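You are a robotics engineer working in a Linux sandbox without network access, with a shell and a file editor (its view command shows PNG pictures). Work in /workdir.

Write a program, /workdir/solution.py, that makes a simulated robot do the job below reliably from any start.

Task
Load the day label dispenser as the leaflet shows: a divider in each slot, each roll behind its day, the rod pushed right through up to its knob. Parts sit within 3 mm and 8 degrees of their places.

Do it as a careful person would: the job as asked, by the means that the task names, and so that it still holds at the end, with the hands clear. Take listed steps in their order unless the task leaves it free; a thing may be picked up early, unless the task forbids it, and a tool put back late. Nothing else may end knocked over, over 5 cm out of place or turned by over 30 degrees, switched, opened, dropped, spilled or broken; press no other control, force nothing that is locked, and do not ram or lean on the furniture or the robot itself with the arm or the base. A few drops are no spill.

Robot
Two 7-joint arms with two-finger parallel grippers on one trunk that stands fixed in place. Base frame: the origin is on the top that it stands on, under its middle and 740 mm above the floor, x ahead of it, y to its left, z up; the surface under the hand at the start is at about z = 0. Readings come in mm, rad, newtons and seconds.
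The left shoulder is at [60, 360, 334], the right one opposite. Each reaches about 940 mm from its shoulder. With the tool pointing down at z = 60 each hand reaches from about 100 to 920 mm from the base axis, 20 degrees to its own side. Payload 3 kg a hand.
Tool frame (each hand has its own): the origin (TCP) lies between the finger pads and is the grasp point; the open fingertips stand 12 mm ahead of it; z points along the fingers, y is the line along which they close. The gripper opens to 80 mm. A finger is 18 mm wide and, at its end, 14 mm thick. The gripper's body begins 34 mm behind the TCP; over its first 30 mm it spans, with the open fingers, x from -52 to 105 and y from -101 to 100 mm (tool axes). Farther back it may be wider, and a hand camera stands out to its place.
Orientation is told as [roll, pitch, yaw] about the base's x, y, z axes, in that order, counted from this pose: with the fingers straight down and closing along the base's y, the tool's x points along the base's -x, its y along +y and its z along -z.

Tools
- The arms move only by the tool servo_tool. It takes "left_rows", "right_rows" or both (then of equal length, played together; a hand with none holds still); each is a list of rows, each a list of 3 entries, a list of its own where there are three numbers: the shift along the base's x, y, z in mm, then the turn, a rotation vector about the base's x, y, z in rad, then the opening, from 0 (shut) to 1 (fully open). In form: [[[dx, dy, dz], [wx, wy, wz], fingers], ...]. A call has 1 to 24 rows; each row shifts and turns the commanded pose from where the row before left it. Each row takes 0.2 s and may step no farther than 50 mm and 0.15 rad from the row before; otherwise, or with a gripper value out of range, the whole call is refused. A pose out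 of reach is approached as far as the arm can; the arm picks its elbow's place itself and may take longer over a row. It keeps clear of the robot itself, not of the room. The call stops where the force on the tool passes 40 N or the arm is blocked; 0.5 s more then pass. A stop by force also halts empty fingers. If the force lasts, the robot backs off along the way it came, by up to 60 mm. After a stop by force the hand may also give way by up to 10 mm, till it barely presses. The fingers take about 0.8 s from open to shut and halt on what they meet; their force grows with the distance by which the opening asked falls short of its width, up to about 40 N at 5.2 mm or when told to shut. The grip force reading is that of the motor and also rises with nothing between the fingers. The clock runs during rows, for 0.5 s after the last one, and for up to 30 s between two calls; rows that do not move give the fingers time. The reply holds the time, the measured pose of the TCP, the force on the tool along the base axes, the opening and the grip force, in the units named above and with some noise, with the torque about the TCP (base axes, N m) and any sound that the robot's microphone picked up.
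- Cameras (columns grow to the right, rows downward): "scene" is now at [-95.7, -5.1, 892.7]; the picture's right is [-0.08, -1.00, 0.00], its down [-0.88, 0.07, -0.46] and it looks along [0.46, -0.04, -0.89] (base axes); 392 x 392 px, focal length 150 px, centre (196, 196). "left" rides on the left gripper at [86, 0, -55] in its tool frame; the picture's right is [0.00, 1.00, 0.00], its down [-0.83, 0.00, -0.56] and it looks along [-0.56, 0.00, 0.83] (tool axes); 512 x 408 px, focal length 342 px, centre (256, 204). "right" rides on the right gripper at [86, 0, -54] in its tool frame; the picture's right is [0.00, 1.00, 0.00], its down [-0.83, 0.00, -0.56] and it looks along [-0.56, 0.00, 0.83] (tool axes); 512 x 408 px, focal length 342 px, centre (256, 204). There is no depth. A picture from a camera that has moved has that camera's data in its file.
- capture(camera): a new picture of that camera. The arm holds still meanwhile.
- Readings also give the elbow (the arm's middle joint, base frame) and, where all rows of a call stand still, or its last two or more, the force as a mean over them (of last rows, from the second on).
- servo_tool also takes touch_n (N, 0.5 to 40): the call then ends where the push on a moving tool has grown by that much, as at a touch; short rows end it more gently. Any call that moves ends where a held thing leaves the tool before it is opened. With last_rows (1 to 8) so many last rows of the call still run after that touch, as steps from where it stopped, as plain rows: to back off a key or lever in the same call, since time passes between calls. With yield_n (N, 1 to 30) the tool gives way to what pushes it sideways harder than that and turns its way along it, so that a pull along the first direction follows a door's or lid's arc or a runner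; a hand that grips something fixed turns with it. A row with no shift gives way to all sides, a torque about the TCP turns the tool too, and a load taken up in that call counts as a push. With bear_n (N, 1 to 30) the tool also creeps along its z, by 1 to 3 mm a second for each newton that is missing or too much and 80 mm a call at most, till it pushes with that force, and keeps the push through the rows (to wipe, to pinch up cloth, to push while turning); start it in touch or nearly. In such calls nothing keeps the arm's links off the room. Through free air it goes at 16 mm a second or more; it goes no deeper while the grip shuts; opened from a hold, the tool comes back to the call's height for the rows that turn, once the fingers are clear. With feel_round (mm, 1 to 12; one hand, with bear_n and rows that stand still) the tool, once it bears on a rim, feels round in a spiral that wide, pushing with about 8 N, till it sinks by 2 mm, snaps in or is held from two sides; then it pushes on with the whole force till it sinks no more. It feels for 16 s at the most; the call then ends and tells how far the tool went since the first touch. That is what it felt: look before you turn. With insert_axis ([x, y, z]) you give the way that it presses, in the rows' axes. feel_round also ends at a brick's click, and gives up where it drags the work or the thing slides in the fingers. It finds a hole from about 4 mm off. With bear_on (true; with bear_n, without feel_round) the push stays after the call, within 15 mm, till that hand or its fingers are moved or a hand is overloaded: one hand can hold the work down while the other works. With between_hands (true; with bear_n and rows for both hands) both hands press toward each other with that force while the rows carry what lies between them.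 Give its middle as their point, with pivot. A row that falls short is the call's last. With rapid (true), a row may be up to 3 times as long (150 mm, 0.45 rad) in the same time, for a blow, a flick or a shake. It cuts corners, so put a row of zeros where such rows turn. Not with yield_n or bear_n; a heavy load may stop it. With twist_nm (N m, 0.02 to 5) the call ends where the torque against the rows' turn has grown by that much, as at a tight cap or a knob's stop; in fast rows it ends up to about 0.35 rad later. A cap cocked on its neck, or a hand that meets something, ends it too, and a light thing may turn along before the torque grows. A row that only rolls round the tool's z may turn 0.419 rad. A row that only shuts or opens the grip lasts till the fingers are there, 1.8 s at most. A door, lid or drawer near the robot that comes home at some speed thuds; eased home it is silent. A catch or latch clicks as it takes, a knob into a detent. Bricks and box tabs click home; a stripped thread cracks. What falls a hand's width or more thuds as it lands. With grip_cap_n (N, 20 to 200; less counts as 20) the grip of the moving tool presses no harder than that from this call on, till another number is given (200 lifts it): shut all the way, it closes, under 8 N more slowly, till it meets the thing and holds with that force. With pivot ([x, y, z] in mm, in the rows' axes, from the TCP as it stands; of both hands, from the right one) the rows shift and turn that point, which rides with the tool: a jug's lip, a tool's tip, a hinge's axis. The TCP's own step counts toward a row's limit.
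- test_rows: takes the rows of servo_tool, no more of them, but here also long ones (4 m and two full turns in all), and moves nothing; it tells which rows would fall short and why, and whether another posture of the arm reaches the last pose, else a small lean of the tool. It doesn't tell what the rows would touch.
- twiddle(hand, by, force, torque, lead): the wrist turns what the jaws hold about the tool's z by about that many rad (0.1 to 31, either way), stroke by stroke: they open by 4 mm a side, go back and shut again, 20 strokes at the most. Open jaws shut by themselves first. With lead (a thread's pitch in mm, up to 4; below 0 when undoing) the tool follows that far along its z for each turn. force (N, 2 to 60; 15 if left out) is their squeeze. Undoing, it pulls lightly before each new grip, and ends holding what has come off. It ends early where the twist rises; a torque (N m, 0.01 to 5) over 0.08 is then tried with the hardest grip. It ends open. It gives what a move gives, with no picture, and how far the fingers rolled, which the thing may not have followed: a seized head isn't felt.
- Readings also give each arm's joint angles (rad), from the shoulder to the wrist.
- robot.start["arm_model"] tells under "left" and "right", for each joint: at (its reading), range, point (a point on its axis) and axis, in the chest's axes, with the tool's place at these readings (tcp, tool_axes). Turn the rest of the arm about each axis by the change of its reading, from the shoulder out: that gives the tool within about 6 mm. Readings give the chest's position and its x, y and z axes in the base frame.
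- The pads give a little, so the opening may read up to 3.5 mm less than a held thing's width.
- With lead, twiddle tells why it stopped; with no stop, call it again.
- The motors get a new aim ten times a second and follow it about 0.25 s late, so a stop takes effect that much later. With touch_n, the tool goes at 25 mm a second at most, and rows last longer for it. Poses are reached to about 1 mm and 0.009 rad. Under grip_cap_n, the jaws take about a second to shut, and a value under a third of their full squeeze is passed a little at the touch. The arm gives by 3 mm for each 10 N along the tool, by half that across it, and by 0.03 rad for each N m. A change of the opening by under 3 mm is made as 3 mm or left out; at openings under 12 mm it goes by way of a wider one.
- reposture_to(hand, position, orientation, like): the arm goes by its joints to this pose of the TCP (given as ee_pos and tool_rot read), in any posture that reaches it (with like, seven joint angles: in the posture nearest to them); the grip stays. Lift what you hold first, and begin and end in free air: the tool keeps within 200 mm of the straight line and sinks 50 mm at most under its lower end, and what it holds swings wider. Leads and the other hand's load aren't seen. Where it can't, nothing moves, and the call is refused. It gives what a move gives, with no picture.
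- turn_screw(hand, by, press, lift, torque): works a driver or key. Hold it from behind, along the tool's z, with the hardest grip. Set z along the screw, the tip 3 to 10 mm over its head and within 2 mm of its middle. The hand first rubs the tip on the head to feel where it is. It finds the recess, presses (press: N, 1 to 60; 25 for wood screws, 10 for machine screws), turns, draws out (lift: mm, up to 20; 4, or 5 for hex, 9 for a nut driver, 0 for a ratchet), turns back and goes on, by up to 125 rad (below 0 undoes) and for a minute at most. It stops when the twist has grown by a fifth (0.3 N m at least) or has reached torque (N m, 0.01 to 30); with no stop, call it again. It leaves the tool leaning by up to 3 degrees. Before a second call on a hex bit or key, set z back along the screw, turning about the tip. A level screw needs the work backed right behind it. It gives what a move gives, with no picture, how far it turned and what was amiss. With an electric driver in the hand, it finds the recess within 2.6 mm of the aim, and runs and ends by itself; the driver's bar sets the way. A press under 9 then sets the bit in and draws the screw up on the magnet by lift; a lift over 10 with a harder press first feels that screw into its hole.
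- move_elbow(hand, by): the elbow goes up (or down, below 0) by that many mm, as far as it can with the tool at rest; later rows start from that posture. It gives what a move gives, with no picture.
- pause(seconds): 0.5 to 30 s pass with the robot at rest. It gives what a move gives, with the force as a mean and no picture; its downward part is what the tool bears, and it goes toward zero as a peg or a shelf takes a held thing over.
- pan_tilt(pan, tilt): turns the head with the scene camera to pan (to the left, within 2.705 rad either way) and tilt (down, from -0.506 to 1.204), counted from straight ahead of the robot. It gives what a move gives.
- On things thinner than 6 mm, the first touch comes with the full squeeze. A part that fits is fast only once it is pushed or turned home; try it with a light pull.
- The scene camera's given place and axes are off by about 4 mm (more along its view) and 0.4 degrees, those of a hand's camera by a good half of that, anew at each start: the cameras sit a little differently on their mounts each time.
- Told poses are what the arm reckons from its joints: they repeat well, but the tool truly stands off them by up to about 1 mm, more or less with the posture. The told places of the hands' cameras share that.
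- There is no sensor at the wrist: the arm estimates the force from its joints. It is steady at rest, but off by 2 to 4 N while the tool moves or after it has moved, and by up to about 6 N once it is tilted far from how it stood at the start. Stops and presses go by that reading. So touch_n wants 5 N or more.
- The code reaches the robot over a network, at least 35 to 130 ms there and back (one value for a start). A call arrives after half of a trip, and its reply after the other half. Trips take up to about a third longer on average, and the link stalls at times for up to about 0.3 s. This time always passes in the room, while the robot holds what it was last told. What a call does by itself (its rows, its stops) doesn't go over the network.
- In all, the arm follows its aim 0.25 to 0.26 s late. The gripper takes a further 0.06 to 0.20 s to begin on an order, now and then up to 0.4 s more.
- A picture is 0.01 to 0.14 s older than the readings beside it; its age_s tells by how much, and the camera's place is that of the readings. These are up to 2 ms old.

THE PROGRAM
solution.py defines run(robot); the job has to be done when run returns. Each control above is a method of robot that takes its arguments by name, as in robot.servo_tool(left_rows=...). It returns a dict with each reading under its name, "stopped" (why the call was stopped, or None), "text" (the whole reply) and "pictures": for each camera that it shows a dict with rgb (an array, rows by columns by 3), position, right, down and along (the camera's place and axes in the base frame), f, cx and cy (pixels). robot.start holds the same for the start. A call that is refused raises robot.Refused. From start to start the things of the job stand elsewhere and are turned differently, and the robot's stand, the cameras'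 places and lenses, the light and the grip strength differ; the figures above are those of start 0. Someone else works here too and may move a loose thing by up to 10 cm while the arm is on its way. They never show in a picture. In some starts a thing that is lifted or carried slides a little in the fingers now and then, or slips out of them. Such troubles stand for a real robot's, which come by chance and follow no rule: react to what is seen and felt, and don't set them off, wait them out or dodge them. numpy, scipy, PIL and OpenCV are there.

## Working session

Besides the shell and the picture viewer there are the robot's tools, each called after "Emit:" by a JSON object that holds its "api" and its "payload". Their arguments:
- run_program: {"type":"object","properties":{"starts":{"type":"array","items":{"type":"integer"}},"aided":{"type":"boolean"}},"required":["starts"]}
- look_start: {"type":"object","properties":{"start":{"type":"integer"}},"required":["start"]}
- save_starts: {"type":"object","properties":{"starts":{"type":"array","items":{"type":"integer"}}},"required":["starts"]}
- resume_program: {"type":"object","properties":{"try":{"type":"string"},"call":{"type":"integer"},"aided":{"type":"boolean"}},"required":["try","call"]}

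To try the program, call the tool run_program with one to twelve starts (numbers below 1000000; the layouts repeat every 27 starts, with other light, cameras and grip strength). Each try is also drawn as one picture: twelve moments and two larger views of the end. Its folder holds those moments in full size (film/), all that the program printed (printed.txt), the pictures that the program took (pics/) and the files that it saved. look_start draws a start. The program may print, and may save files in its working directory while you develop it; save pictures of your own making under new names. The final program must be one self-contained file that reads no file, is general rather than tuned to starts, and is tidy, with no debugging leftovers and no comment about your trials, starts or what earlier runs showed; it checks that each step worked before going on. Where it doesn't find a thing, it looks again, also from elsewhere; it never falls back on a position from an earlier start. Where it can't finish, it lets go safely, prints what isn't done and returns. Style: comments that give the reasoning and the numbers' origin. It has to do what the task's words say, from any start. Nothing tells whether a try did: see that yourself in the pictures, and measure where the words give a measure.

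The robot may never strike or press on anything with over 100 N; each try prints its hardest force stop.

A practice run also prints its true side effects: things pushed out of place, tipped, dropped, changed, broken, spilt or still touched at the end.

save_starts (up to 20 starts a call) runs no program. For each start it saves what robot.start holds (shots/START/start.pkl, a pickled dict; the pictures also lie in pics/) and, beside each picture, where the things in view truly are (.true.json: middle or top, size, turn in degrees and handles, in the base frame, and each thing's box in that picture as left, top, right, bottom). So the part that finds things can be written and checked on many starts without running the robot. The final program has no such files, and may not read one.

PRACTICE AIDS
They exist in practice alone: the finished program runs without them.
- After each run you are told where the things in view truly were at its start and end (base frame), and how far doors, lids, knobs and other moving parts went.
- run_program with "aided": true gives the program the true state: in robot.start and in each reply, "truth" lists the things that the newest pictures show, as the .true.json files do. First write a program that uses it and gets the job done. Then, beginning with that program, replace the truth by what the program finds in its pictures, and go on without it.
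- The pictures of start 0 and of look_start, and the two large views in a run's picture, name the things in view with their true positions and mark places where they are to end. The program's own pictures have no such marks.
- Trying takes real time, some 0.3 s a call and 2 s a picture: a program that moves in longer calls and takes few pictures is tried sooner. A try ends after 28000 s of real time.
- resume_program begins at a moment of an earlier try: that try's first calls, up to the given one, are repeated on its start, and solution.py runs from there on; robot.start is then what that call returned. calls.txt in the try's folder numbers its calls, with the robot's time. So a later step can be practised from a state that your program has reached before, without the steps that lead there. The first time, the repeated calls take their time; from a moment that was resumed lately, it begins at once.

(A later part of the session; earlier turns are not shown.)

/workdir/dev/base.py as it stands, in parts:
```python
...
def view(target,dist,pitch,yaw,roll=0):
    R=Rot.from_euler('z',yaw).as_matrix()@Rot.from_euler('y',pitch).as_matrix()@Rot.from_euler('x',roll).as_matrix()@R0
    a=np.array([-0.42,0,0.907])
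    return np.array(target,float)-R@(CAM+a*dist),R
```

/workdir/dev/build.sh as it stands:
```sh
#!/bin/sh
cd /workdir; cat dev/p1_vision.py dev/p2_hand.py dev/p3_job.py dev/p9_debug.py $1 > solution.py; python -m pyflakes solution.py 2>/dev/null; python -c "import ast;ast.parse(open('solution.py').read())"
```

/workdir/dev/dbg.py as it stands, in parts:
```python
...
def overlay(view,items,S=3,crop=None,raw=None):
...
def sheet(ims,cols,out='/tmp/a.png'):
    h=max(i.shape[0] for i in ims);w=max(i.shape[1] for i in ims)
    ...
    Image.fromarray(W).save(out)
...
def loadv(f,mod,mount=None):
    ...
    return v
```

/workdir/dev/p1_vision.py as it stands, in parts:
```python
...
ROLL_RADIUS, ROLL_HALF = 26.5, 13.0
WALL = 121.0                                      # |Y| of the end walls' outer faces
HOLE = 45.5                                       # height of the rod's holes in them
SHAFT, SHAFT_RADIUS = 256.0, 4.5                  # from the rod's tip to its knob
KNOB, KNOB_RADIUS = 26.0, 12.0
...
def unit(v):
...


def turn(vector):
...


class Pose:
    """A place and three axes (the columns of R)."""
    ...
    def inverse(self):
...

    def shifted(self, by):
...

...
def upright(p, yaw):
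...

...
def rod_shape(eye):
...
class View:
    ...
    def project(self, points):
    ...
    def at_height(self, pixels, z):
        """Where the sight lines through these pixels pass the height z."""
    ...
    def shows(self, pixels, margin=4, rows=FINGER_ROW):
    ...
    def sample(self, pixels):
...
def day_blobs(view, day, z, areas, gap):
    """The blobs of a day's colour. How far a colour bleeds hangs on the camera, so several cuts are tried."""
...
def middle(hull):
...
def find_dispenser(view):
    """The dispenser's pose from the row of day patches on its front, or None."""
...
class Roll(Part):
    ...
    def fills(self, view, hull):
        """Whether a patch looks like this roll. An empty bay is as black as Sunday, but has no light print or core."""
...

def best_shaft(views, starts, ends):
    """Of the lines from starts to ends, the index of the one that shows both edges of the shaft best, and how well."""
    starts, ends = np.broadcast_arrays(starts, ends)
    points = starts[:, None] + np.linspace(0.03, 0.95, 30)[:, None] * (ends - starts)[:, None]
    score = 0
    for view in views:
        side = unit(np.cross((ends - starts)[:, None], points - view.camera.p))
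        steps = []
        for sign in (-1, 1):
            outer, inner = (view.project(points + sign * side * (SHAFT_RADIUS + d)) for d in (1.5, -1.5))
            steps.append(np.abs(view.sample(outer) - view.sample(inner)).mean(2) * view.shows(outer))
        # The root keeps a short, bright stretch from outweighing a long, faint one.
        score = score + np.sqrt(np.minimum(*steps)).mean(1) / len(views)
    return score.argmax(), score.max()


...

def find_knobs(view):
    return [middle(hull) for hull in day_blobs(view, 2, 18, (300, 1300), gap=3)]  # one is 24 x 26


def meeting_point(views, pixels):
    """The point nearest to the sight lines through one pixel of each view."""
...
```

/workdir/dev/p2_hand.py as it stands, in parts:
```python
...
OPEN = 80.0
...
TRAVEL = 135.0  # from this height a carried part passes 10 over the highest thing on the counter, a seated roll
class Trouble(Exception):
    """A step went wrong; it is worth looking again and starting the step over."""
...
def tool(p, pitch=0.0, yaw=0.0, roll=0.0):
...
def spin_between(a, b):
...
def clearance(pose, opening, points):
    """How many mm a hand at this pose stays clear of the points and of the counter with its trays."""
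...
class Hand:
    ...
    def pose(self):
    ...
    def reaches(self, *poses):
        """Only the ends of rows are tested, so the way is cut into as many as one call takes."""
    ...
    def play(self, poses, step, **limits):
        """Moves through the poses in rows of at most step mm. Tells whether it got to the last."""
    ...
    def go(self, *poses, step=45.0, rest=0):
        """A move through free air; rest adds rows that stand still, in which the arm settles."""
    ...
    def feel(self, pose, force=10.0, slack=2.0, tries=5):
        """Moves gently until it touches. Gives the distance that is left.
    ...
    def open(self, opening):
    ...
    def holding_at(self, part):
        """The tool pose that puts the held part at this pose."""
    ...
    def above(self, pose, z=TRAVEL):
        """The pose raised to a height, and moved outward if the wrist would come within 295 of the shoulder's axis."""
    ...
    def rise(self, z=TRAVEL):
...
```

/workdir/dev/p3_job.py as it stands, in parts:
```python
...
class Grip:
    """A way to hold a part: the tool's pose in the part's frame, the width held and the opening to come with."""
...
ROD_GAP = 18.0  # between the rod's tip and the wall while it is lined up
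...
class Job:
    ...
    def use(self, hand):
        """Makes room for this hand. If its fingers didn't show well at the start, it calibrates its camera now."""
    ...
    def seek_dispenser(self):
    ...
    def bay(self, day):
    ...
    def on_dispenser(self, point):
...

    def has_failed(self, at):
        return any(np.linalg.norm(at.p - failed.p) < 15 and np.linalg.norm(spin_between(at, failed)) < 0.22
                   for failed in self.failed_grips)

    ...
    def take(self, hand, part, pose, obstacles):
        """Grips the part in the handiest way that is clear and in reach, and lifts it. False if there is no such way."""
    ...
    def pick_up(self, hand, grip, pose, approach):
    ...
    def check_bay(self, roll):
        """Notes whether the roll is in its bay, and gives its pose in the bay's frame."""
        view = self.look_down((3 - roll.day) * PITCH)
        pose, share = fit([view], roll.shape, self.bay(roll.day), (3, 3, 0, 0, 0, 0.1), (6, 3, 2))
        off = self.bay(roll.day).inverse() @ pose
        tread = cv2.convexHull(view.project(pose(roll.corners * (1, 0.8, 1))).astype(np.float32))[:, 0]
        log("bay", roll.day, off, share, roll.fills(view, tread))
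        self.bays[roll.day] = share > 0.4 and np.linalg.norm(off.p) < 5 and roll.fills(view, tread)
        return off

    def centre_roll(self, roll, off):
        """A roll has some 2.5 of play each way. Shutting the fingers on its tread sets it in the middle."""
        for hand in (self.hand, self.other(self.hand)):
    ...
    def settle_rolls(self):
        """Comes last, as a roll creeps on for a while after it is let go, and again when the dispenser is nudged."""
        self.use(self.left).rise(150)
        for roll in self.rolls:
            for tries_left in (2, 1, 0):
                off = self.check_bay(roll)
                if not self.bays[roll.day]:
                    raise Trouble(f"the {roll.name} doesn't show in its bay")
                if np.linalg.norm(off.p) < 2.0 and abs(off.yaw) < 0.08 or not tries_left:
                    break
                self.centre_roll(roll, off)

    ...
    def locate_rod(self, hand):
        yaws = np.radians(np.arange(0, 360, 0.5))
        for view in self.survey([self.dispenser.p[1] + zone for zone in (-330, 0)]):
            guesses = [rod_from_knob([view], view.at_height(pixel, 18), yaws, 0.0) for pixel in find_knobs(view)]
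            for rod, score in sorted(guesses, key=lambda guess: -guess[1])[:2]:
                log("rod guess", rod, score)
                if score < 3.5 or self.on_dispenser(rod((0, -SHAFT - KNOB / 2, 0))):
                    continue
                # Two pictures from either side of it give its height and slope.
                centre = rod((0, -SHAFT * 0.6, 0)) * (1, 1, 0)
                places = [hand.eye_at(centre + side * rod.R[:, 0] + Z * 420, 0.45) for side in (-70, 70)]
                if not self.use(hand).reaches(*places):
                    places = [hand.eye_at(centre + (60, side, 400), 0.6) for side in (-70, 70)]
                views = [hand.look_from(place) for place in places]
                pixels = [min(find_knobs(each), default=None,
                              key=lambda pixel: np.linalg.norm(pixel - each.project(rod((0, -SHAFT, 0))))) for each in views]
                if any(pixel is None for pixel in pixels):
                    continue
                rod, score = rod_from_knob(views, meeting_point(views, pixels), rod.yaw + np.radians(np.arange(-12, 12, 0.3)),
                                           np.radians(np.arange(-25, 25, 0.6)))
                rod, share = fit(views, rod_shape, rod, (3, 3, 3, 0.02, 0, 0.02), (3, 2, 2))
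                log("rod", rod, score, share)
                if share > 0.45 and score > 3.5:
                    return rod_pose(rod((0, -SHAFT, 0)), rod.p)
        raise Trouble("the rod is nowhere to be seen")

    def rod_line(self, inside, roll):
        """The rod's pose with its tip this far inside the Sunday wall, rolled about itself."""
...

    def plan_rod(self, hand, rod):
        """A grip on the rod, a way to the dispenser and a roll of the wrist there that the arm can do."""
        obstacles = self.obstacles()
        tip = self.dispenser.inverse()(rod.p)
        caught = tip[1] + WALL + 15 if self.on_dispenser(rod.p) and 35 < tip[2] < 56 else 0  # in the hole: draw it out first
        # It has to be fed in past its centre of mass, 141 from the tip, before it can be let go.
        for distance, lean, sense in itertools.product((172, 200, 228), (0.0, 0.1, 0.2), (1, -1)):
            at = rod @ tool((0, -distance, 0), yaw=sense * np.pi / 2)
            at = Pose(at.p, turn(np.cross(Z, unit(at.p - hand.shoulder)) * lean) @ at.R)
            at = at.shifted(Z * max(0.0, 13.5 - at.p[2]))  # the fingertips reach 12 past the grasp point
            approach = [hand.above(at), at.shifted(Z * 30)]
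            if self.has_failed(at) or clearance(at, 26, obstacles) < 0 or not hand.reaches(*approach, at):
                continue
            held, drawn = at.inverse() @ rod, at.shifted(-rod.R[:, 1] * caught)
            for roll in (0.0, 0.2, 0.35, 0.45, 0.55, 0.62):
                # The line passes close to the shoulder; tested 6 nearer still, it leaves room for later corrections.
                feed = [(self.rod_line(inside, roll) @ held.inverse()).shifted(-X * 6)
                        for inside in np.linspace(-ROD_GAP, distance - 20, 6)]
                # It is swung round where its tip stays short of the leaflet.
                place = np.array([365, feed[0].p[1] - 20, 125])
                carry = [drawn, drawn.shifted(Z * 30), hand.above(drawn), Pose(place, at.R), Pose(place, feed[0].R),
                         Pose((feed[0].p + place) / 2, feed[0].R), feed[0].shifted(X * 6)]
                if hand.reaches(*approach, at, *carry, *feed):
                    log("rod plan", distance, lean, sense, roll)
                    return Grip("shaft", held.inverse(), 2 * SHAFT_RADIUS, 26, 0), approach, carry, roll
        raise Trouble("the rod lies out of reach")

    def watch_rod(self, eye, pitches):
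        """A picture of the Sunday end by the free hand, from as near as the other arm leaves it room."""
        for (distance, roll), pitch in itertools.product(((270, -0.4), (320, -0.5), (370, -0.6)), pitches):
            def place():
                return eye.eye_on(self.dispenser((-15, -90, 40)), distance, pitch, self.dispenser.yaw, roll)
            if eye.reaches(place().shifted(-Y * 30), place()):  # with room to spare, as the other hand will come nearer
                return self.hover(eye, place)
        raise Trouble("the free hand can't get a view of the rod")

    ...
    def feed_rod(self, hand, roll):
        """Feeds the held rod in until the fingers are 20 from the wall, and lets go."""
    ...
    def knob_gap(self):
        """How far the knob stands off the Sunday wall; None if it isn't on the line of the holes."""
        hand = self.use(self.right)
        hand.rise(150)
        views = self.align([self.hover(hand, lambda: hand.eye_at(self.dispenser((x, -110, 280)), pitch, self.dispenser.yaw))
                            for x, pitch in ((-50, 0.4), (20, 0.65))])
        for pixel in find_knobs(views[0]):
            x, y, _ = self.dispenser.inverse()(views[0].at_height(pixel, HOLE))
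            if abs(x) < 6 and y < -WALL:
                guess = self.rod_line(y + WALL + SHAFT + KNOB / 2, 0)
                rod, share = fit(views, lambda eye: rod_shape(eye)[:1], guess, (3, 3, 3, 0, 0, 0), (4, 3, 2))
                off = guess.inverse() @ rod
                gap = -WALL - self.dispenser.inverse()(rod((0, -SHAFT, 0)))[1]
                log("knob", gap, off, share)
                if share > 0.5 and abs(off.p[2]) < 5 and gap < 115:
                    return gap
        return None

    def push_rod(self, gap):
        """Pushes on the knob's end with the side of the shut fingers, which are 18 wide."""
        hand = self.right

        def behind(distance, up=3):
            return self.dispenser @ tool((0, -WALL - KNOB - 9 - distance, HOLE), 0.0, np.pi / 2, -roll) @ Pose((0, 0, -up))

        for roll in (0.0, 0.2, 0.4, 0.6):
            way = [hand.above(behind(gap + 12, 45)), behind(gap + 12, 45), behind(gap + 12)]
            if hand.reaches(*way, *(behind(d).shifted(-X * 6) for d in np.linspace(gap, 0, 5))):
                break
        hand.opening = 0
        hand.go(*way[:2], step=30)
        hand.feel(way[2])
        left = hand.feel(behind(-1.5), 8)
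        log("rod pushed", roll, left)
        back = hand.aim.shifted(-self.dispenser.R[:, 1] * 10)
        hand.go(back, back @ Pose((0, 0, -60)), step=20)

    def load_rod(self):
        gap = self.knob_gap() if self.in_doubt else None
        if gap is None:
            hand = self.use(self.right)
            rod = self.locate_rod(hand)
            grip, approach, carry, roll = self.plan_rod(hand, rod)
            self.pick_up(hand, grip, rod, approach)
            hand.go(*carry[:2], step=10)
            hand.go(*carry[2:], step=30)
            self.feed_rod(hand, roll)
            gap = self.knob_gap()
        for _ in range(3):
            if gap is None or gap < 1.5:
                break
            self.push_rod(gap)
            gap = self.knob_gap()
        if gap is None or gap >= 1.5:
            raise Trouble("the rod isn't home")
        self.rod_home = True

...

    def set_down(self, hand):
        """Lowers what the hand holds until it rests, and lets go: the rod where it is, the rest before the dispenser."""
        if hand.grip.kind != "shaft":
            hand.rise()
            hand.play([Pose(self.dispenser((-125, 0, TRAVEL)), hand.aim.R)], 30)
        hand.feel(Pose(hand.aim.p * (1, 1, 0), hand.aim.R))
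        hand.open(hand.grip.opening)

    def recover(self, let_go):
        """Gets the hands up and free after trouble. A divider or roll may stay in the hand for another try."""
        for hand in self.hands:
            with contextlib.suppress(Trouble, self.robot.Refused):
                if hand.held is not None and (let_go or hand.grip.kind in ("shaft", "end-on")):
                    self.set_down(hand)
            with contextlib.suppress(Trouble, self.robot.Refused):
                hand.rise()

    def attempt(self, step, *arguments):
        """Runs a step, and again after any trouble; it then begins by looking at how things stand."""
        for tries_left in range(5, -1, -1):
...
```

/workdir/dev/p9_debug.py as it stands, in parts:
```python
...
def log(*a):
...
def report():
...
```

```bash
cd /workdir; python - <<'E'
p='dev/p1_vision.py'; s=open(p).read()
s=s.replace('''def best_shaft(views''','''def tread_middle(view, bay):
    """How far back of its bay's middle a roll lies, seen from above; None if no roll shows.

    The white gaps between its labels can pass for its outline, so its ends are sought from outside:
    its colour, or Sunday's white margins, outshine the dark dispenser there.
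    """
    steps = np.arange(-32, 32.1, 0.25)
    across = unit(np.cross(Y, bay.inverse()(view.camera.p)))
    points = steps[:, None, None] * across + np.arange(-12.5, 12.6, 0.5)[:, None] * Y
    shine = view.sample(view.project(bay(points))).max((1, 2))
    tread = steps[shine > max(shine[0], shine[-1]) + 30]
    return (tread[0] + tread[-1]) / 2 if len(tread) and abs(np.ptp(tread) - 2 * ROLL_RADIUS - 2) < 2.5 else None


def best_shaft(views''')
open(p,'w').write(s)
p='dev/p3_job.py'; s=open(p).read()
s=s.replace('''        log("bay", roll.day, off, share, roll.fills(view, tread))
        self.bays[roll.day] = share > 0.4 and np.linalg.norm(off.p) < 5 and roll.fills(view, tread)
''','''        self.bays[roll.day] = share > 0.4 and np.linalg.norm(off.p) < 5 and roll.fills(view, tread)
        back = tread_middle(view, self.bay(roll.day))
        log("bay", roll.day, off, share, back, self.bays[roll.day])
        off.p[0] = off.p[0] if back is None else back
''')
open(p,'w').write(s)
E
grep -n "" runs/020_start18/calls.txt | sed -n '478,490p' | cut -c1-150
cat > dev/e_set.py <<'E'
OFF = 2.0
def do(self):
    self.slots = [True] * 6; self.bays = [True] * 7
    for hand in self.hands:
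        if hand.width < 79: hand.open(OPEN)
    self.use(self.left); self.use(self.right); self.seek_dispenser()
    gap = self.knob_gap(); report()
    hand = self.right
    def behind(distance, up=3):
        return self.dispenser @ tool((0, -WALL - KNOB - 9 - distance, HOLE), 0.0, np.pi / 2, 0) @ Pose((0, 0, -up))
    for over in (3, 6):
        hand.opening = 0
        hand.go(hand.above(behind(12, 45)), behind(12, 45), step=30); hand.feel(behind(12))
        for d in np.arange(3, -over - 0.1, -1.5):
            hand.play([behind(d)] * 3, 2.0)
            log('push', d, self.dispenser.inverse()(hand.pose.p), np.array(hand.readings['right_force']))
        back = hand.aim.shifted(-self.dispenser.R[:, 1] * 10)
        hand.go(back, back @ Pose((0, 0, -60)), step=20)
        self.knob_gap(); report()
    self.use(self.left).rise(150)
    for rep in range(2):
        for roll in self.rolls:
            off = self.check_bay(roll)
            self.centre_roll(roll, off)
            self.check_bay(roll)
        self.robot.pause(seconds=20)
    for roll in self.rolls: self.check_bay(roll)
Job.do = do
E
sh dev/build.sh dev/e_set.py
```

```text
478:478 523.5 s servo_tool
479:479 524.7 s servo_tool
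480:480 528.4 s servo_tool
481:481 528.5 s capture
482:482 529.6 s servo_tool
483:483 529.7 s capture
484:484 531.7 s servo_tool
485:485 534.6 s servo_tool
486:486 534.8 s capture
487:487 534.9 s test_rows
488:488 538.9 s servo_tool
489:489 541.0 s servo_tool
490:490 542.4 s servo_tool
```

Emit:
{"api": "resume_program", "payload": {"try": "020_start18", "call": 483, "aided": true}}

```text
start 18: the program ran to its end; ended at 884 s after 228 calls; force stops 0; side effects: none; picture: runs/021_start18/film.png
truly, at the start (base frame, mm): day label dispenser middle [358.0, -74.0, 33.0], turned -88.0 degrees; monday label roll middle [357.0, 198.0, 31.0], turned -90.0 degrees; tuesday label roll middle [232.0, 186.0, 31.0], turned -90.0 degrees; wednesday label roll middle [234.0, 313.0, 31.0], turned -18.0 degrees; thursday label roll middle [357.0, 136.0, 31.0], turned -90.0 degrees; friday label roll middle [232.0, 244.0, 31.0], turned -90.0 degrees; saturday label roll middle [357.0, 260.0, 31.0], turned -90.0 degrees; sunday label roll middle [232.0, 128.0, 31.0], turned -90.0 degrees; roll divider middle [232.0, -295.0, 36.0], turned -90.0 degrees; roll divider middle [232.0, -345.0, 36.0], turned -90.0 degrees; roll divider middle [347.0, -345.0, 36.0], turned -90.0 degrees; roll divider middle [347.0, -395.0, 36.0], turned -90.0 degrees; dispenser rod middle [339.0, -518.0, 17.0], turned 160.0 degrees; day label leaflet middle [597.0, -90.0, 133.0], turned -90.0 degrees; black divider tray middle [327.0, -395.0, 10.0], turned -90.0 degrees; white roll tray middle [327.0, 215.0, 6.0], turned -90.0 degrees
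truly, at the end (base frame, mm): day label dispenser middle [358.0, -71.0, 33.0], turned -88.0 degrees; monday label roll middle [361.0, 28.0, 45.0], turned -88.0 degrees; tuesday label roll middle [362.0, -5.0, 45.0], turned -88.0 degrees; wednesday label roll middle [364.0, -38.0, 45.0], turned -88.0 degrees; thursday label roll middle [365.0, -71.0, 45.0], turned -88.0 degrees; friday label roll middle [366.0, -104.0, 45.0], turned -88.0 degrees; saturday label roll middle [369.0, -136.0, 45.0], turned -88.0 degrees; sunday label roll middle [371.0, -170.0, 45.0], turned -88.0 degrees; roll divider middle [368.0, -120.0, 37.0], turned -88.0 degrees; roll divider middle [369.0, -153.0, 37.0], turned -88.0 degrees; roll divider middle [366.0, -55.0, 37.0], turned -88.0 degrees; roll divider middle [366.0, -87.0, 37.0], turned -88.0 degrees; dispenser rod middle [367.0, -78.0, 44.0], turned -88.0 degrees; black divider tray middle [327.0, -395.0, 10.0], turned -90.0 degrees; white roll tray middle [327.0, 215.0, 6.0], turned -90.0 degrees
The dispenser is loaded.
```

```bash
cd /workdir; grep -v "\] dispenser\|TRUE roll divider\|TRUE day" runs/021_start18/log.txt | cut -c1-170
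```

```text
[13 542s] knob 3.44 <[ 0.92 -0.66 -0.47] [0. 0. 0.]> 0.69
[13 542s]   TRUE tuesday label roll [ 2.4 65.6 45. ] 0.00 23
[13 542s]   TRUE wednesday label roll [ 1.2 32.7 45. ] 0.00 18
[13 542s]   TRUE thursday label roll [ 1.1  0.7 45. ] 0.00 36
[13 542s]   TRUE friday label roll [ -3.1 -33.2  45. ] 0.00 36
[13 542s]   TRUE saturday label roll [  1.8 -66.4  45. ] 0.00 20
[13 542s]   TRUE sunday label roll [  1.6 -99.4  45. ] 0.00 21
[13 542s]   TRUE dispenser rod [ 0.8 -7.3 44. ] 0.00 0
[16 550s] push 3.00 [   0.8559 -159.7807   47.742 ] [-0.8 -3.3  1.5]
[17 552s] push 1.50 [   1.0019 -158.2845   48.142 ] [-0.6 -2.4  0.9]
[18 553s] push 0.00 [   0.9326 -157.2819   48.042 ] [-1.5 -4.5  0.8]
[19 554s] push -1.50 [   0.9326 -157.2819   48.042 ] [-2.5 -8.7  1.6]
[20 555s] push -3.00 [   0.8357 -157.1789   48.042 ] [  0.2 -11.8   1.4]
[26 563s] knob 3.58 <[ 0.91 -0.85 -0.43] [0. 0. 0.]> 0.66
[26 563s]   TRUE tuesday label roll [ 2.4 65.6 45. ] 0.00 23
[26 563s]   TRUE wednesday label roll [ 1.2 32.7 45. ] 0.00 18
[26 563s]   TRUE thursday label roll [ 1.1  0.7 45. ] 0.00 36
[26 563s]   TRUE friday label roll [ -3.1 -33.2  45. ] 0.00 36
[26 563s]   TRUE saturday label roll [  1.8 -65.4  45. ] 0.00 20
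[26 563s]   TRUE sunday label roll [  1.6 -99.4  45. ] 0.00 21
[26 563s]   TRUE dispenser rod [-0.1 -7.3 44. ] 0.00 0
[29 571s] push 3.00 [   0.6564 -160.6504   47.8594] [ 0.5 -1.9  2.6]
[30 572s] push 1.50 [   1.212  -158.8667   47.9594] [ 0.6 -1.1  2.6]
[31 573s] push 0.00 [   1.2492 -157.6673   47.9594] [ 0.6 -1.   2. ]
[32 575s] push -1.50 [   0.8711 -156.9552   47.8594] [ 1.2 -5.6  2.8]
[33 576s] push -3.00 [   0.8742 -156.8553   47.8594] [-0.3 -9.5  3.8]
[34 577s] push -4.50 [   0.3869 -156.44     47.9594] [  1.5 -11.3   4.1]
[35 578s] push -6.00 [   0.5365 -154.8438   47.8594] [ -0.5 -12.4   3.8]
[41 586s] knob 2.88 <[ 0.79 -0.31 -1.36] [0. 0. 0.]> 0.64
[41 586s]   TRUE tuesday label roll [ 1.4 65.7 45. ] 0.00 23
[41 586s]   TRUE wednesday label roll [ 1.2 32.7 45. ] 0.00 18
[41 586s]   TRUE thursday label roll [ 1.1  0.7 45. ] 0.00 36
[41 586s]   TRUE friday label roll [ -3.1 -33.2  45. ] 0.00 36
[41 586s]   TRUE saturday label roll [  1.8 -65.4  45. ] 0.00 20
[41 586s]   TRUE sunday label roll [  0.6 -99.4  45. ] 0.00 23
[41 586s]   TRUE dispenser rod [-0.1 -7.3 44. ] 0.00 0
[44 592s] bay 0 <[1.18 1.59 0.  ] [0.   0.   0.09]> 0.88 2.50 True
[54 608s]    off left [0.8 1.7 0.9] [ 0.003  0.001 -0.   ]
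[54 608s] bay 0 <[ 1.1  -0.07  0.  ] [ 0.    0.   -0.02]> 0.91 2.12 True
[56 609s] bay 1 <[ 1.06 -0.02  0.  ] [0.   0.   0.29]> 0.75 2.38 True
[66 625s] bay 1 <[ 1.07 -0.16  0.  ] [ 0.    0.   -0.08]> 0.88 2.00 True
[68 626s] bay 2 <[ 0.93 -0.05  0.  ] [0.   0.   0.11]> 0.79 1.75 True
[78 642s] bay 2 <[ 0.17 -0.06  0.  ] [ 0.   0.  -0.5]> 0.84 -1.12 True
[80 643s] bay 3 <[1.65 0.69 0.  ] [0.  0.  0.1]> 0.54 1.88 True
[90 659s] bay 3 <[-0.8   0.72  0.  ] [0.   0.   0.14]> 0.69 -0.62 True
[92 660s] bay 4 <[ 0.76 -0.18  0.  ] [0.   0.   0.13]> 0.62 -2.00 True
[102 676s]    off left [ 0.6  2.1 -0.3] [-0.002 -0.     0.001]
[102 676s] bay 4 <[-0.96 -0.14  0.  ] [0.   0.   0.23]> 0.75 -0.62 True
[104 677s] bay 5 <[1.49 0.64 0.  ] [ 0.    0.   -0.01]> 0.74 2.62 True
[114 693s] bay 5 <[0.85 0.66 0.  ] [ 0.    0.   -0.13]> 0.74 -0.50 True
[116 694s] bay 6 <[ 0.18 -0.02  0.  ] [ 0.    0.   -0.02]> 0.70 1.50 True
[126 710s] bay 6 <[-1.29 -0.14  0.  ] [ 0.    0.   -0.07]> 0.68 -0.12 True
[129 732s] bay 0 <[ 1.24 -0.01  0.  ] [0.   0.   0.02]> 0.91 2.25 True
[139 748s] bay 0 <[-0.79 -0.12  0.  ] [0.   0.   0.12]> 0.83 -2.12 True
[141 749s] bay 1 <[ 1.18 -0.19  0.  ] [ 0.    0.   -0.06]> 0.80 1.88 True
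[151 765s]    off left [-0.5  0.4 -2.2] [-0.003  0.    -0.003]
[151 765s] bay 1 <[-0.45 -0.24  0.  ] [ 0.    0.   -0.02]> 0.74 -1.88 True
[153 766s] bay 2 <[0.16 0.01 0.  ] [ 0.    0.   -0.58]> 0.82 -1.00 True
[163 783s] bay 2 <[0.22 0.24 0.  ] [ 0.    0.   -0.25]> 0.74 -1.12 True
[165 784s] bay 3 <[-0.76  0.75  0.  ] [ 0.    0.   -0.04]> 0.66 -0.62 True
[175 800s] bay 3 <[-1.6  -0.34  0.  ] [ 0.    0.   -0.06]> 0.68 -1.38 True
[177 801s] bay 4 <[-0.97 -0.12  0.  ] [0.   0.   0.13]> 0.80 -0.75 True
[187 817s] bay 4 <[-1.21 -0.06  0.  ] [0.   0.   0.08]> 0.82 -0.88 True
[189 818s] bay 5 <[0.65 0.65 0.  ] [ 0.    0.   -0.29]> 0.68 -0.62 True
[199 834s] bay 5 <[0.13 0.52 0.  ] [0.   0.   0.14]> 0.81 0.75 True
[201 835s] bay 6 <[-1.46 -0.09  0.  ] [0.   0.   0.17]> 0.72 -0.12 True
[211 851s]    off left [-0.1  0.5  2.1] [ 0.004 -0.002  0.003]
[211 851s] bay 6 <[ 0.82 -0.1   0.  ] [0.   0.   0.12]> 0.80 1.50 True
[214 873s] bay 0 <[-0.75 -0.08  0.  ] [0.   0.   0.05]> 0.83 -2.12 True
[216 874s] bay 1 <[-0.5  -0.23  0.  ] [ 0.    0.   -0.03]> 0.73 -1.88 True
[218 875s] bay 2 <[0.21 0.23 0.  ] [ 0.    0.   -0.09]> 0.80 -1.00 True
[220 876s] bay 3 <[-1.59 -0.37  0.  ] [0.   0.   0.09]> 0.76 -1.38 True
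[222 877s] bay 4 <[-1.15 -0.07  0.  ] [0.   0.   0.08]> 0.83 -0.88 True
[224 878s] bay 5 <[0.17 0.52 0.  ] [0.   0.   0.12]> 0.83 0.75 True
[226 879s] bay 6 <[ 0.72 -0.26  0.  ] [ 0.    0.   -0.08]> 0.74 1.50 True
[228 884s]   TRUE tuesday label roll [-2.6 65.8 45. ] 0.00 20
[228 884s]   TRUE wednesday label roll [-1.8 32.8 45. ] 0.00 20
[228 884s]   TRUE thursday label roll [-1.9 -0.2 45. ] 0.00 36
[228 884s]   TRUE friday label roll [ -2.1 -33.3  45. ] 0.00 36
[228 884s]   TRUE saturday label roll [ -0.2 -65.3  45. ] 0.00 16
[228 884s]   TRUE sunday label roll [  0.6 -99.4  45. ] 0.00 16
[228 884s]   TRUE dispenser rod [-0.1 -7.3 44. ] 0.00 0
```

```bash
cd /workdir/dev; cat > t17.py <<'E'
import sys,numpy as np
import p1_vision as V
from p1_vision import *
from dbg import *
np.set_printoptions(suppress=True,precision=2,linewidth=200)
ims=[]
for f in sys.argv[1:]:
    v=loadv(f,V); D=find_dispenser(v)
    rod=D@Pose((0,SHAFT-WALL,HOLE))
    sh=lambda eye: rod_shape(eye)[:1]
    ims.append(overlay(v,[(sh,rod,280)],7,crop=(500,420)))
sheet(ims,2)
E
ls ../runs/021_start18/*.pkl | head -8; python t17.py ../runs/021_start18/v0{11,13}.pkl ../runs/020_start18/v1{28,30}.pkl
```

```text
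../runs/021_start18/v006.pkl
../runs/021_start18/v009.pkl
../runs/021_start18/v011.pkl
../runs/021_start18/v013.pkl
../runs/021_start18/v024.pkl
../runs/021_start18/v026.pkl
../runs/021_start18/v039.pkl
../runs/021_start18/v041.pkl
```

View /tmp/a.png

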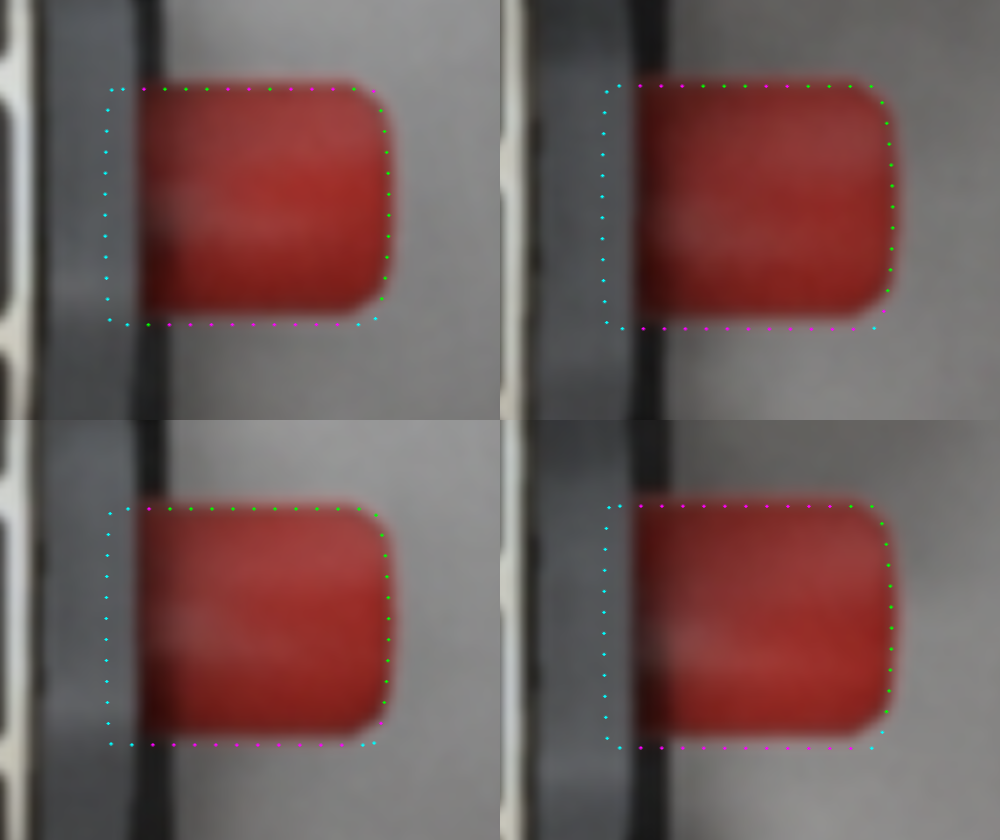

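```bash
cd /workdir; python - <<'E'
p='dev/p1_vision.py'; s=open(p).read()
s=s.replace("WALL = 121.0  ","WALL = 122.0  ")
s=s.replace('''def find_knobs(view):
    return [middle(hull) for hull in day_blobs(view, 2, 18, (300, 1300), gap=3)]  # one is 24 x 26
''','''def knob_blobs(view):
    return day_blobs(view, 2, 18, (300, 1300), gap=3)  # it is as red as Wednesday, and 24 x 26
''')
open(p,'w').write(s)
p='dev/p3_job.py'; s=open(p).read()
s=s.replace("view.at_height(pixel, 18), yaws, 0.0) for pixel in find_knobs(view)]","view.at_height(middle(hull), 18), yaws, 0.0) for hull in knob_blobs(view)]")
s=s.replace("pixels = [min(find_knobs(each), default=None,","pixels = [min(map(middle, knob_blobs(each)), default=None,")
old=s[s.index("        for pixel in find_knobs(views[0]):"):s.index("    def push_rod(")]
new='''        into = self.dispenser.inverse()
        for hulls in itertools.product(*map(knob_blobs, views)):
            x, y, z = into(meeting_point(views, [middle(hull) for hull in hulls]))
            # The wall may hide its inner end. Of its outer end the rounded upper edge shows, 10 over its axis.
            ends = [into(view.at_height(hull, HOLE + 10))[:, 1].min() for view, hull in zip(views, hulls)]
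            if abs(x) < 6 and abs(z - HOLE) < 12 and -WALL - 130 < y < -WALL and np.ptp(ends) < 4:
                log("knob", -WALL - KNOB - np.array(ends), x, y, z)
                return -WALL - KNOB - np.mean(ends)
        return None

'''
s=s.replace(old,new)
s=s.replace("if gap is None or gap < 1.5:","if gap is None or gap < 2:").replace("if gap is None or gap >= 1.5:","if gap is None or gap >= 2:")
s=s.replace("if np.linalg.norm(off.p) < 2.0 and abs(off.yaw) < 0.08 or not tries_left:","if np.hypot(off.p[0], 1.5 * off.p[1]) < 2.25 and abs(off.yaw) < 0.08 or not tries_left:")
open(p,'w').write(s)
E
cd dev; cat > t18.py <<'E'
import sys,numpy as np
import p1_vision as V
from p1_vision import *
from dbg import *
np.set_printoptions(suppress=True,precision=2,linewidth=200)
fs=sys.argv[1:]
for pair in zip(fs[::2],fs[1::2]):
    views=[loadv(f,V) for f in pair]; Ds=[find_dispenser(v) for v in views]; D=Ds[-1]
    for v,d in zip(views,Ds): v.camera=D@d.inverse()@v.camera
    into=D.inverse()
    for hulls in itertools.product(*map(knob_blobs, views)):
        x, y, z = into(meeting_point(views, [middle(hull) for hull in hulls]))
        ends = [into(view.at_height(hull, HOLE + 10))[:, 1].min() for view, hull in zip(views, hulls)]
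        if abs(x) < 6 and abs(z - HOLE) < 12 and -WALL - 130 < y < -WALL and np.ptp(ends) < 4: print(pair[0],-WALL - KNOB - np.array(ends), np.array([x, y, z]))
E
python t18.py ../runs/021_start18/v0{11,13,24,26,39,41}.pkl ../runs/020_start18/v{096,098,107,109,118,120,128,130}.pkl
```

```text
../runs/021_start18/v011.pkl [0.27 0.51] [   0.74 -137.05   45.48]
../runs/021_start18/v011.pkl [ 0.27 -0.12] [   0.74 -137.05   45.48]
../runs/021_start18/v011.pkl [ 0.27 -0.79] [   0.99 -137.87   44.45]
../runs/021_start18/v011.pkl [-0.41  0.51] [   0.74 -137.05   45.48]
../runs/021_start18/v011.pkl [-0.41 -0.12] [   0.74 -137.05   45.48]
../runs/021_start18/v011.pkl [-0.41 -0.79] [   0.99 -137.87   44.45]
../runs/021_start18/v011.pkl [-1.11  0.51] [   0.84 -137.61   46.73]
../runs/021_start18/v011.pkl [-1.11 -0.12] [   0.84 -137.61   46.73]
../runs/021_start18/v011.pkl [-1.11 -0.79] [   1.1  -138.45   45.52]
../runs/021_start18/v024.pkl [0.42 0.28] [   0.98 -137.11   44.93]
../runs/021_start18/v024.pkl [ 0.42 -0.37] [   0.98 -137.11   44.93]
../runs/021_start18/v024.pkl [ 0.42 -1.03] [   0.75 -137.64   46.24]
../runs/021_start18/v024.pkl [-0.23  0.28] [   0.98 -137.29   44.92]
../runs/021_start18/v024.pkl [-0.23 -0.37] [   0.98 -137.29   44.92]
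../runs/021_start18/v024.pkl [-0.23 -1.03] [   0.75 -137.82   46.19]
../runs/021_start18/v024.pkl [-0.9   0.28] [   0.97 -137.81   44.96]
../runs/021_start18/v024.pkl [-0.9  -0.37] [   0.97 -137.81   44.96]
../runs/021_start18/v024.pkl [-0.9  -1.03] [   0.74 -138.36   46.08]
../runs/021_start18/v039.pkl [0.4  0.19] [   0.67 -136.83   44.88]
../runs/021_start18/v039.pkl [ 0.4  -0.46] [   0.67 -136.99   44.94]
../runs/021_start18/v039.pkl [ 0.4  -1.13] [   0.66 -137.48   45.18]
../runs/021_start18/v039.pkl [-0.25  0.19] [   0.67 -137.01   44.84]
../runs/021_start18/v039.pkl [-0.25 -0.46] [   0.67 -137.18   44.88]
../runs/021_start18/v039.pkl [-0.25 -1.13] [   0.66 -137.67   45.09]
../runs/021_start18/v039.pkl [-0.95  0.19] [   0.77 -137.58   45.99]
../runs/021_start18/v039.pkl [-0.95 -0.46] [   0.77 -137.75   45.99]
../runs/021_start18/v039.pkl [-0.95 -1.13] [   0.78 -138.26   46.05]
../runs/020_start18/v096.pkl [73.42 73.25] [   1.14 -207.45   44.89]
../runs/020_start18/v096.pkl [73.42 73.18] [   1.18 -208.51   45.24]
../runs/020_start18/v096.pkl [73.42 72.52] [   1.2  -208.9    45.53]
../runs/020_start18/v096.pkl [72.88 73.25] [   0.98 -208.8    43.73]
../runs/020_start18/v096.pkl [72.88 73.18] [   1.05 -210.01   43.76]
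../runs/020_start18/v096.pkl [72.88 72.52] [   1.07 -210.47   43.91]
../runs/020_start18/v096.pkl [72.21 73.25] [   1.06 -208.64   44.97]
../runs/020_start18/v096.pkl [72.21 73.18] [   1.14 -209.9    44.87]
../runs/020_start18/v096.pkl [72.21 72.52] [   1.16 -210.38   44.96]
../runs/020_start18/v107.pkl [0.52 0.45] [   0.96 -137.1    44.62]
../runs/020_start18/v107.pkl [ 0.52 -0.19] [   0.96 -137.1    44.62]
../runs/020_start18/v107.pkl [ 0.52 -0.85] [   0.96 -137.61   44.74]
../runs/020_start18/v107.pkl [-0.11  0.45] [   0.96 -137.1    44.62]
../runs/020_start18/v107.pkl [-0.11 -0.19] [   0.96 -137.1    44.62]
../runs/020_start18/v107.pkl [-0.11 -0.85] [   0.96 -137.61   44.74]
../runs/020_start18/v107.pkl [-0.81  0.45] [   0.95 -137.81   44.6 ]
../runs/020_start18/v107.pkl [-0.81 -0.19] [   0.95 -137.81   44.6 ]
../runs/020_start18/v107.pkl [-0.81 -0.85] [   0.96 -138.34   44.58]
../runs/020_start18/v118.pkl [0.18 0.24] [   0.93 -136.99   44.61]
../runs/020_start18/v118.pkl [ 0.18 -0.42] [   0.93 -136.99   44.61]
../runs/020_start18/v118.pkl [ 0.18 -1.07] [   0.93 -137.67   44.74]
../runs/020_start18/v118.pkl [-0.47  0.24] [   0.93 -136.99   44.61]
../runs/020_start18/v118.pkl [-0.47 -0.42] [   0.93 -136.99   44.61]
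../runs/020_start18/v118.pkl [-0.47 -1.07] [   0.93 -137.67   44.74]
../runs/020_start18/v118.pkl [-1.17  0.24] [   0.91 -137.69   44.67]
../runs/020_start18/v118.pkl [-1.17 -0.42] [   0.91 -137.69   44.67]
../runs/020_start18/v118.pkl [-1.17 -1.07] [   0.93 -138.39   44.61]
../runs/020_start18/v128.pkl [0.2  0.54] [   0.9  -136.89   44.15]
../runs/020_start18/v128.pkl [ 0.2 -0.1] [   0.9  -136.89   44.15]
../runs/020_start18/v128.pkl [ 0.2  -0.76] [   0.65 -137.61   45.46]
../runs/020_start18/v128.pkl [0.05 0.54] [   0.99 -136.94   45.37]
../runs/020_start18/v128.pkl [ 0.05 -0.1 ] [   0.99 -136.94   45.37]
../runs/020_start18/v128.pkl [ 0.05 -0.76] [   0.75 -137.66   46.61]
../runs/020_start18/v128.pkl [-0.6   0.54] [   0.97 -137.63   45.5 ]
../runs/020_start18/v128.pkl [-0.6 -0.1] [   0.97 -137.63   45.5 ]
../runs/020_start18/v128.pkl [-0.6  -0.76] [   0.75 -138.37   46.51]
```

```bash
cd /workdir; python - <<'E'
p='dev/p3_job.py'; s=open(p).read()
s=s.replace("if gap is None or gap < 2:","if gap is None or gap < 1.5:").replace("if gap is None or gap >= 2:","if gap is None or gap >= 1.5:")
s=s.replace('''    def has_failed(self, at):
        return any(np.linalg.norm(at.p - failed.p) < 15 and np.linalg.norm(spin_between(at, failed)) < 0.22
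''','''    def has_failed(self, at, turned=0.22):
        return any(np.linalg.norm(at.p - failed.p) < 15 and np.linalg.norm(spin_between(at, failed)) < turned
''')
old=s[s.index("    def plan_rod("):s.index("    def watch_rod(")]
new='''    def rod_grips(self, hand, rod, distances, slants):
        """(grip, approach) for the grips on the shaft that are clear and in reach.

        distances count from the tip; a slant is a lean away from the shoulder and one along the rod.
        """
        obstacles = self.obstacles()
        for distance, (lean, pitch), sense in itertools.product(distances, slants, (1, -1)):
            at = rod @ tool((0, -distance, 0), pitch, sense * np.pi / 2)
            at = Pose(at.p, turn(np.cross(Z, unit(at.p - hand.shoulder)) * lean) @ at.R)
            at = at.shifted(Z * max(0.0, 13.5 - at.p[2]))  # the fingertips reach 12 past the grasp point
            approach = [hand.above(at.shifted(Z * 30)), at.shifted(Z * 30)]
            if not self.has_failed(at, np.inf) and clearance(at, 26, obstacles) > 0 and hand.reaches(*approach, at):
                yield Grip("shaft", rod.inverse() @ at, 2 * SHAFT_RADIUS, 26, 0), approach

    def lifting_rod(self, hand, at, rod):
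        """The way up for a hand that holds the rod. If its tip is in the wall's hole, it is drawn out first."""
        tip = self.dispenser.inverse()(rod.p)
        caught = max(tip[1] + WALL + 15, 0) if self.on_dispenser(rod.p) and 35 < tip[2] < 56 else 0
        drawn = at.shifted(-rod.R[:, 1] * caught)
        return [drawn, drawn.shifted(Z * 30), hand.above(drawn)]

    def take_rod(self, hand, rod):
        """Picks the rod up and lines it up with the holes. Gives the wrist's roll there; None if the arm can't do it."""
        # It has to be fed in past its centre of mass, 141 from the tip, before it can be let go.
        for grip, approach in self.rod_grips(hand, rod, (172, 200, 228), ((0.0, 0), (0.1, 0), (0.2, 0))):
            at = rod @ grip.pose
            lift = self.lifting_rod(hand, at, rod)
            for roll in (0.0, 0.2, 0.35, 0.45, 0.55, 0.62):
                # The line passes close to the shoulder; tested 6 nearer still, it leaves room for later corrections.
                feed = [(self.rod_line(inside, roll) @ grip.pose).shifted(-X * 6)
                        for inside in np.linspace(-ROD_GAP, -grip.pose.p[1] - 20, 6)]
                # It is swung round where its tip stays short of the leaflet.
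                place = np.array([365, feed[0].p[1] - 20, 125])
                carry = [Pose(place, at.R), Pose(place, feed[0].R), Pose((feed[0].p + place) / 2, feed[0].R),
                         feed[0].shifted(X * 6)]
                if hand.reaches(*approach, at, *lift, *carry, *feed):
                    log("rod plan", grip.pose, roll)
                    self.pick_up(hand, grip, rod, approach)
                    hand.go(*lift[:2], step=10)
                    hand.go(lift[2], *carry, step=30)
                    return roll
        return None

    def shift_rod(self, hand, rod):
        """Takes a rod that lies badly by any part of its shaft, and lays it where there is room."""
        slants = ((0, 0.0), (0, 0.5), (0, -0.5), (0, 0.8), (0, -0.8))
        for grip, approach in self.rod_grips(hand, rod, (141, 100, 185, 60, 228), slants):
            log("rod shift", grip.pose)
            self.pick_up(hand, grip, rod, approach)
            self.set_down(hand)
            self.failed_grips = []
            return
        self.failed_grips = []
        raise Trouble("the rod lies out of reach")

'''
s=s.replace(old,new)
old=s[s.index("            rod = self.locate_rod(hand)\n            grip, approach, carry"):s.index("            self.feed_rod(hand, roll)")]
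new='''            rod = self.locate_rod(hand)
            roll = self.take_rod(hand, rod)
            if roll is None:
                self.shift_rod(hand, rod)
                raise Trouble("the rod had to be laid elsewhere first")
'''
s=s.replace(old,new)
old=s[s.index("    def set_down("):s.index("    def recover(")]
new='''    def set_down(self, hand):
        """Lowers what the hand holds until it rests, and lets go: the rod beside the dispenser, the rest before it."""
        if hand.grip.kind == "shaft":
            rod = hand.aim @ hand.held
            way = self.lifting_rod(hand, hand.aim, rod)
            if not hand.play(way[:1], 10):
                return hand.open(hand.grip.opening)  # it is stuck: to lift it would lift the dispenser
            hand.go(*way[1:], step=20)
            # Its middle comes to where the hand has room all round; across the tray's holders it is easiest to take.
            places = [hand.holding_at(upright((385, self.dispenser.p[1] - 330, TRAVEL), yaw) @ Pose(Y * 141))
                      for yaw in (0.0, np.pi, rod.yaw)]
            hand.play([next((place for place in places if hand.reaches(place, place.shifted(Z * -115))), places[-1])], 30)
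        else:
            hand.rise()
            hand.play([Pose(self.dispenser((-125, 0, TRAVEL)), hand.aim.R)], 30)
        hand.feel(Pose(hand.aim.p * (1, 1, 0), hand.aim.R), 6, tries=3)
        hand.open(hand.grip.opening)

'''
s=s.replace(old,new)
open(p,'w').write(s)
E
grep -n "def tool" -A2 dev/p2_hand.py; sh dev/build.sh dev/e_rod.py
```

```text
18:def tool(p, pitch=0.0, yaw=0.0, roll=0.0):
19-    return Pose(p, turn(Z * yaw) @ turn(Y * pitch) @ turn(X * roll) @ DOWN)
20-
```

Emit:
{"api": "resume_program", "payload": {"try": "017_start17", "call": 405, "aided": true}}

```text
start 17: the program ran to its end; ended at 533 s after 92 calls; force stops 0; side effects: none; picture: runs/022_start17/film.png
truly, at the start (base frame, mm): day label dispenser middle [344.0, -88.0, 33.0], turned -105.0 degrees; monday label roll middle [357.0, 198.0, 31.0], turned -90.0 degrees; tuesday label roll middle [232.0, 186.0, 31.0], turned -90.0 degrees; wednesday label roll middle [232.0, 302.0, 31.0], turned -90.0 degrees; thursday label roll middle [357.0, 136.0, 31.0], turned -90.0 degrees; friday label roll middle [232.0, 244.0, 31.0], turned -90.0 degrees; saturday label roll middle [355.0, 277.0, 31.0], turned 52.0 degrees; sunday label roll middle [232.0, 128.0, 31.0], turned -90.0 degrees; roll divider middle [232.0, -295.0, 36.0], turned -90.0 degrees; roll divider middle [232.0, -345.0, 36.0], turned -90.0 degrees; roll divider middle [232.0, -395.0, 36.0], turned -90.0 degrees; roll divider middle [347.0, -295.0, 36.0], turned -90.0 degrees; roll divider middle [347.0, -345.0, 36.0], turned -90.0 degrees; roll divider middle [347.0, -395.0, 36.0], turned -90.0 degrees; dispenser rod middle [327.0, -470.0, 18.0], turned 180.0 degrees; day label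 leaflet middle [597.0, -90.0, 133.0], turned -90.0 degrees
truly, at the end (base frame, mm): day label dispenser middle [344.0, -88.0, 33.0], turned -105.0 degrees; monday label roll middle [376.0, 6.0, 45.0], turned -105.0 degrees; tuesday label roll middle [370.0, -25.0, 45.0], turned -105.0 degrees; wednesday label roll middle [364.0, -57.0, 45.0], turned -105.0 degrees; thursday label roll middle [354.0, -90.0, 45.0], turned -105.0 degrees; friday label roll middle [346.0, -122.0, 45.0], turned -105.0 degrees; saturday label roll middle [338.0, -153.0, 45.0], turned 75.0 degrees; sunday label roll middle [329.0, -186.0, 45.0], turned -105.0 degrees; roll divider middle [349.0, -106.0, 37.0], turned -105.0 degrees; roll divider middle [374.0, -10.0, 37.0], turned -105.0 degrees; roll divider middle [340.0, -137.0, 37.0], turned -105.0 degrees; roll divider middle [331.0, -169.0, 37.0], turned -105.0 degrees; roll divider middle [365.0, -42.0, 37.0], turned -105.0 degrees; roll divider middle [358.0, -74.0, 38.0], turned -105.0 degrees; dispenser rod middle [325.0, -194.0, 45.0], turned -105.0 degrees; black divider tray middle [327.0, -394.0, 10.0], turned -90.0 degrees
Trouble: the right hand didn't get where it was sent.
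Trouble: the right hand didn't get where it was sent.
Trouble: the right hand didn't get where it was sent.
Trouble: the right hand didn't get where it was sent.
Trouble: the right hand didn't get where it was sent.
Trouble: the right hand didn't get where it was sent.
Giving up: a step failed six times over. Not in place: rod.
```

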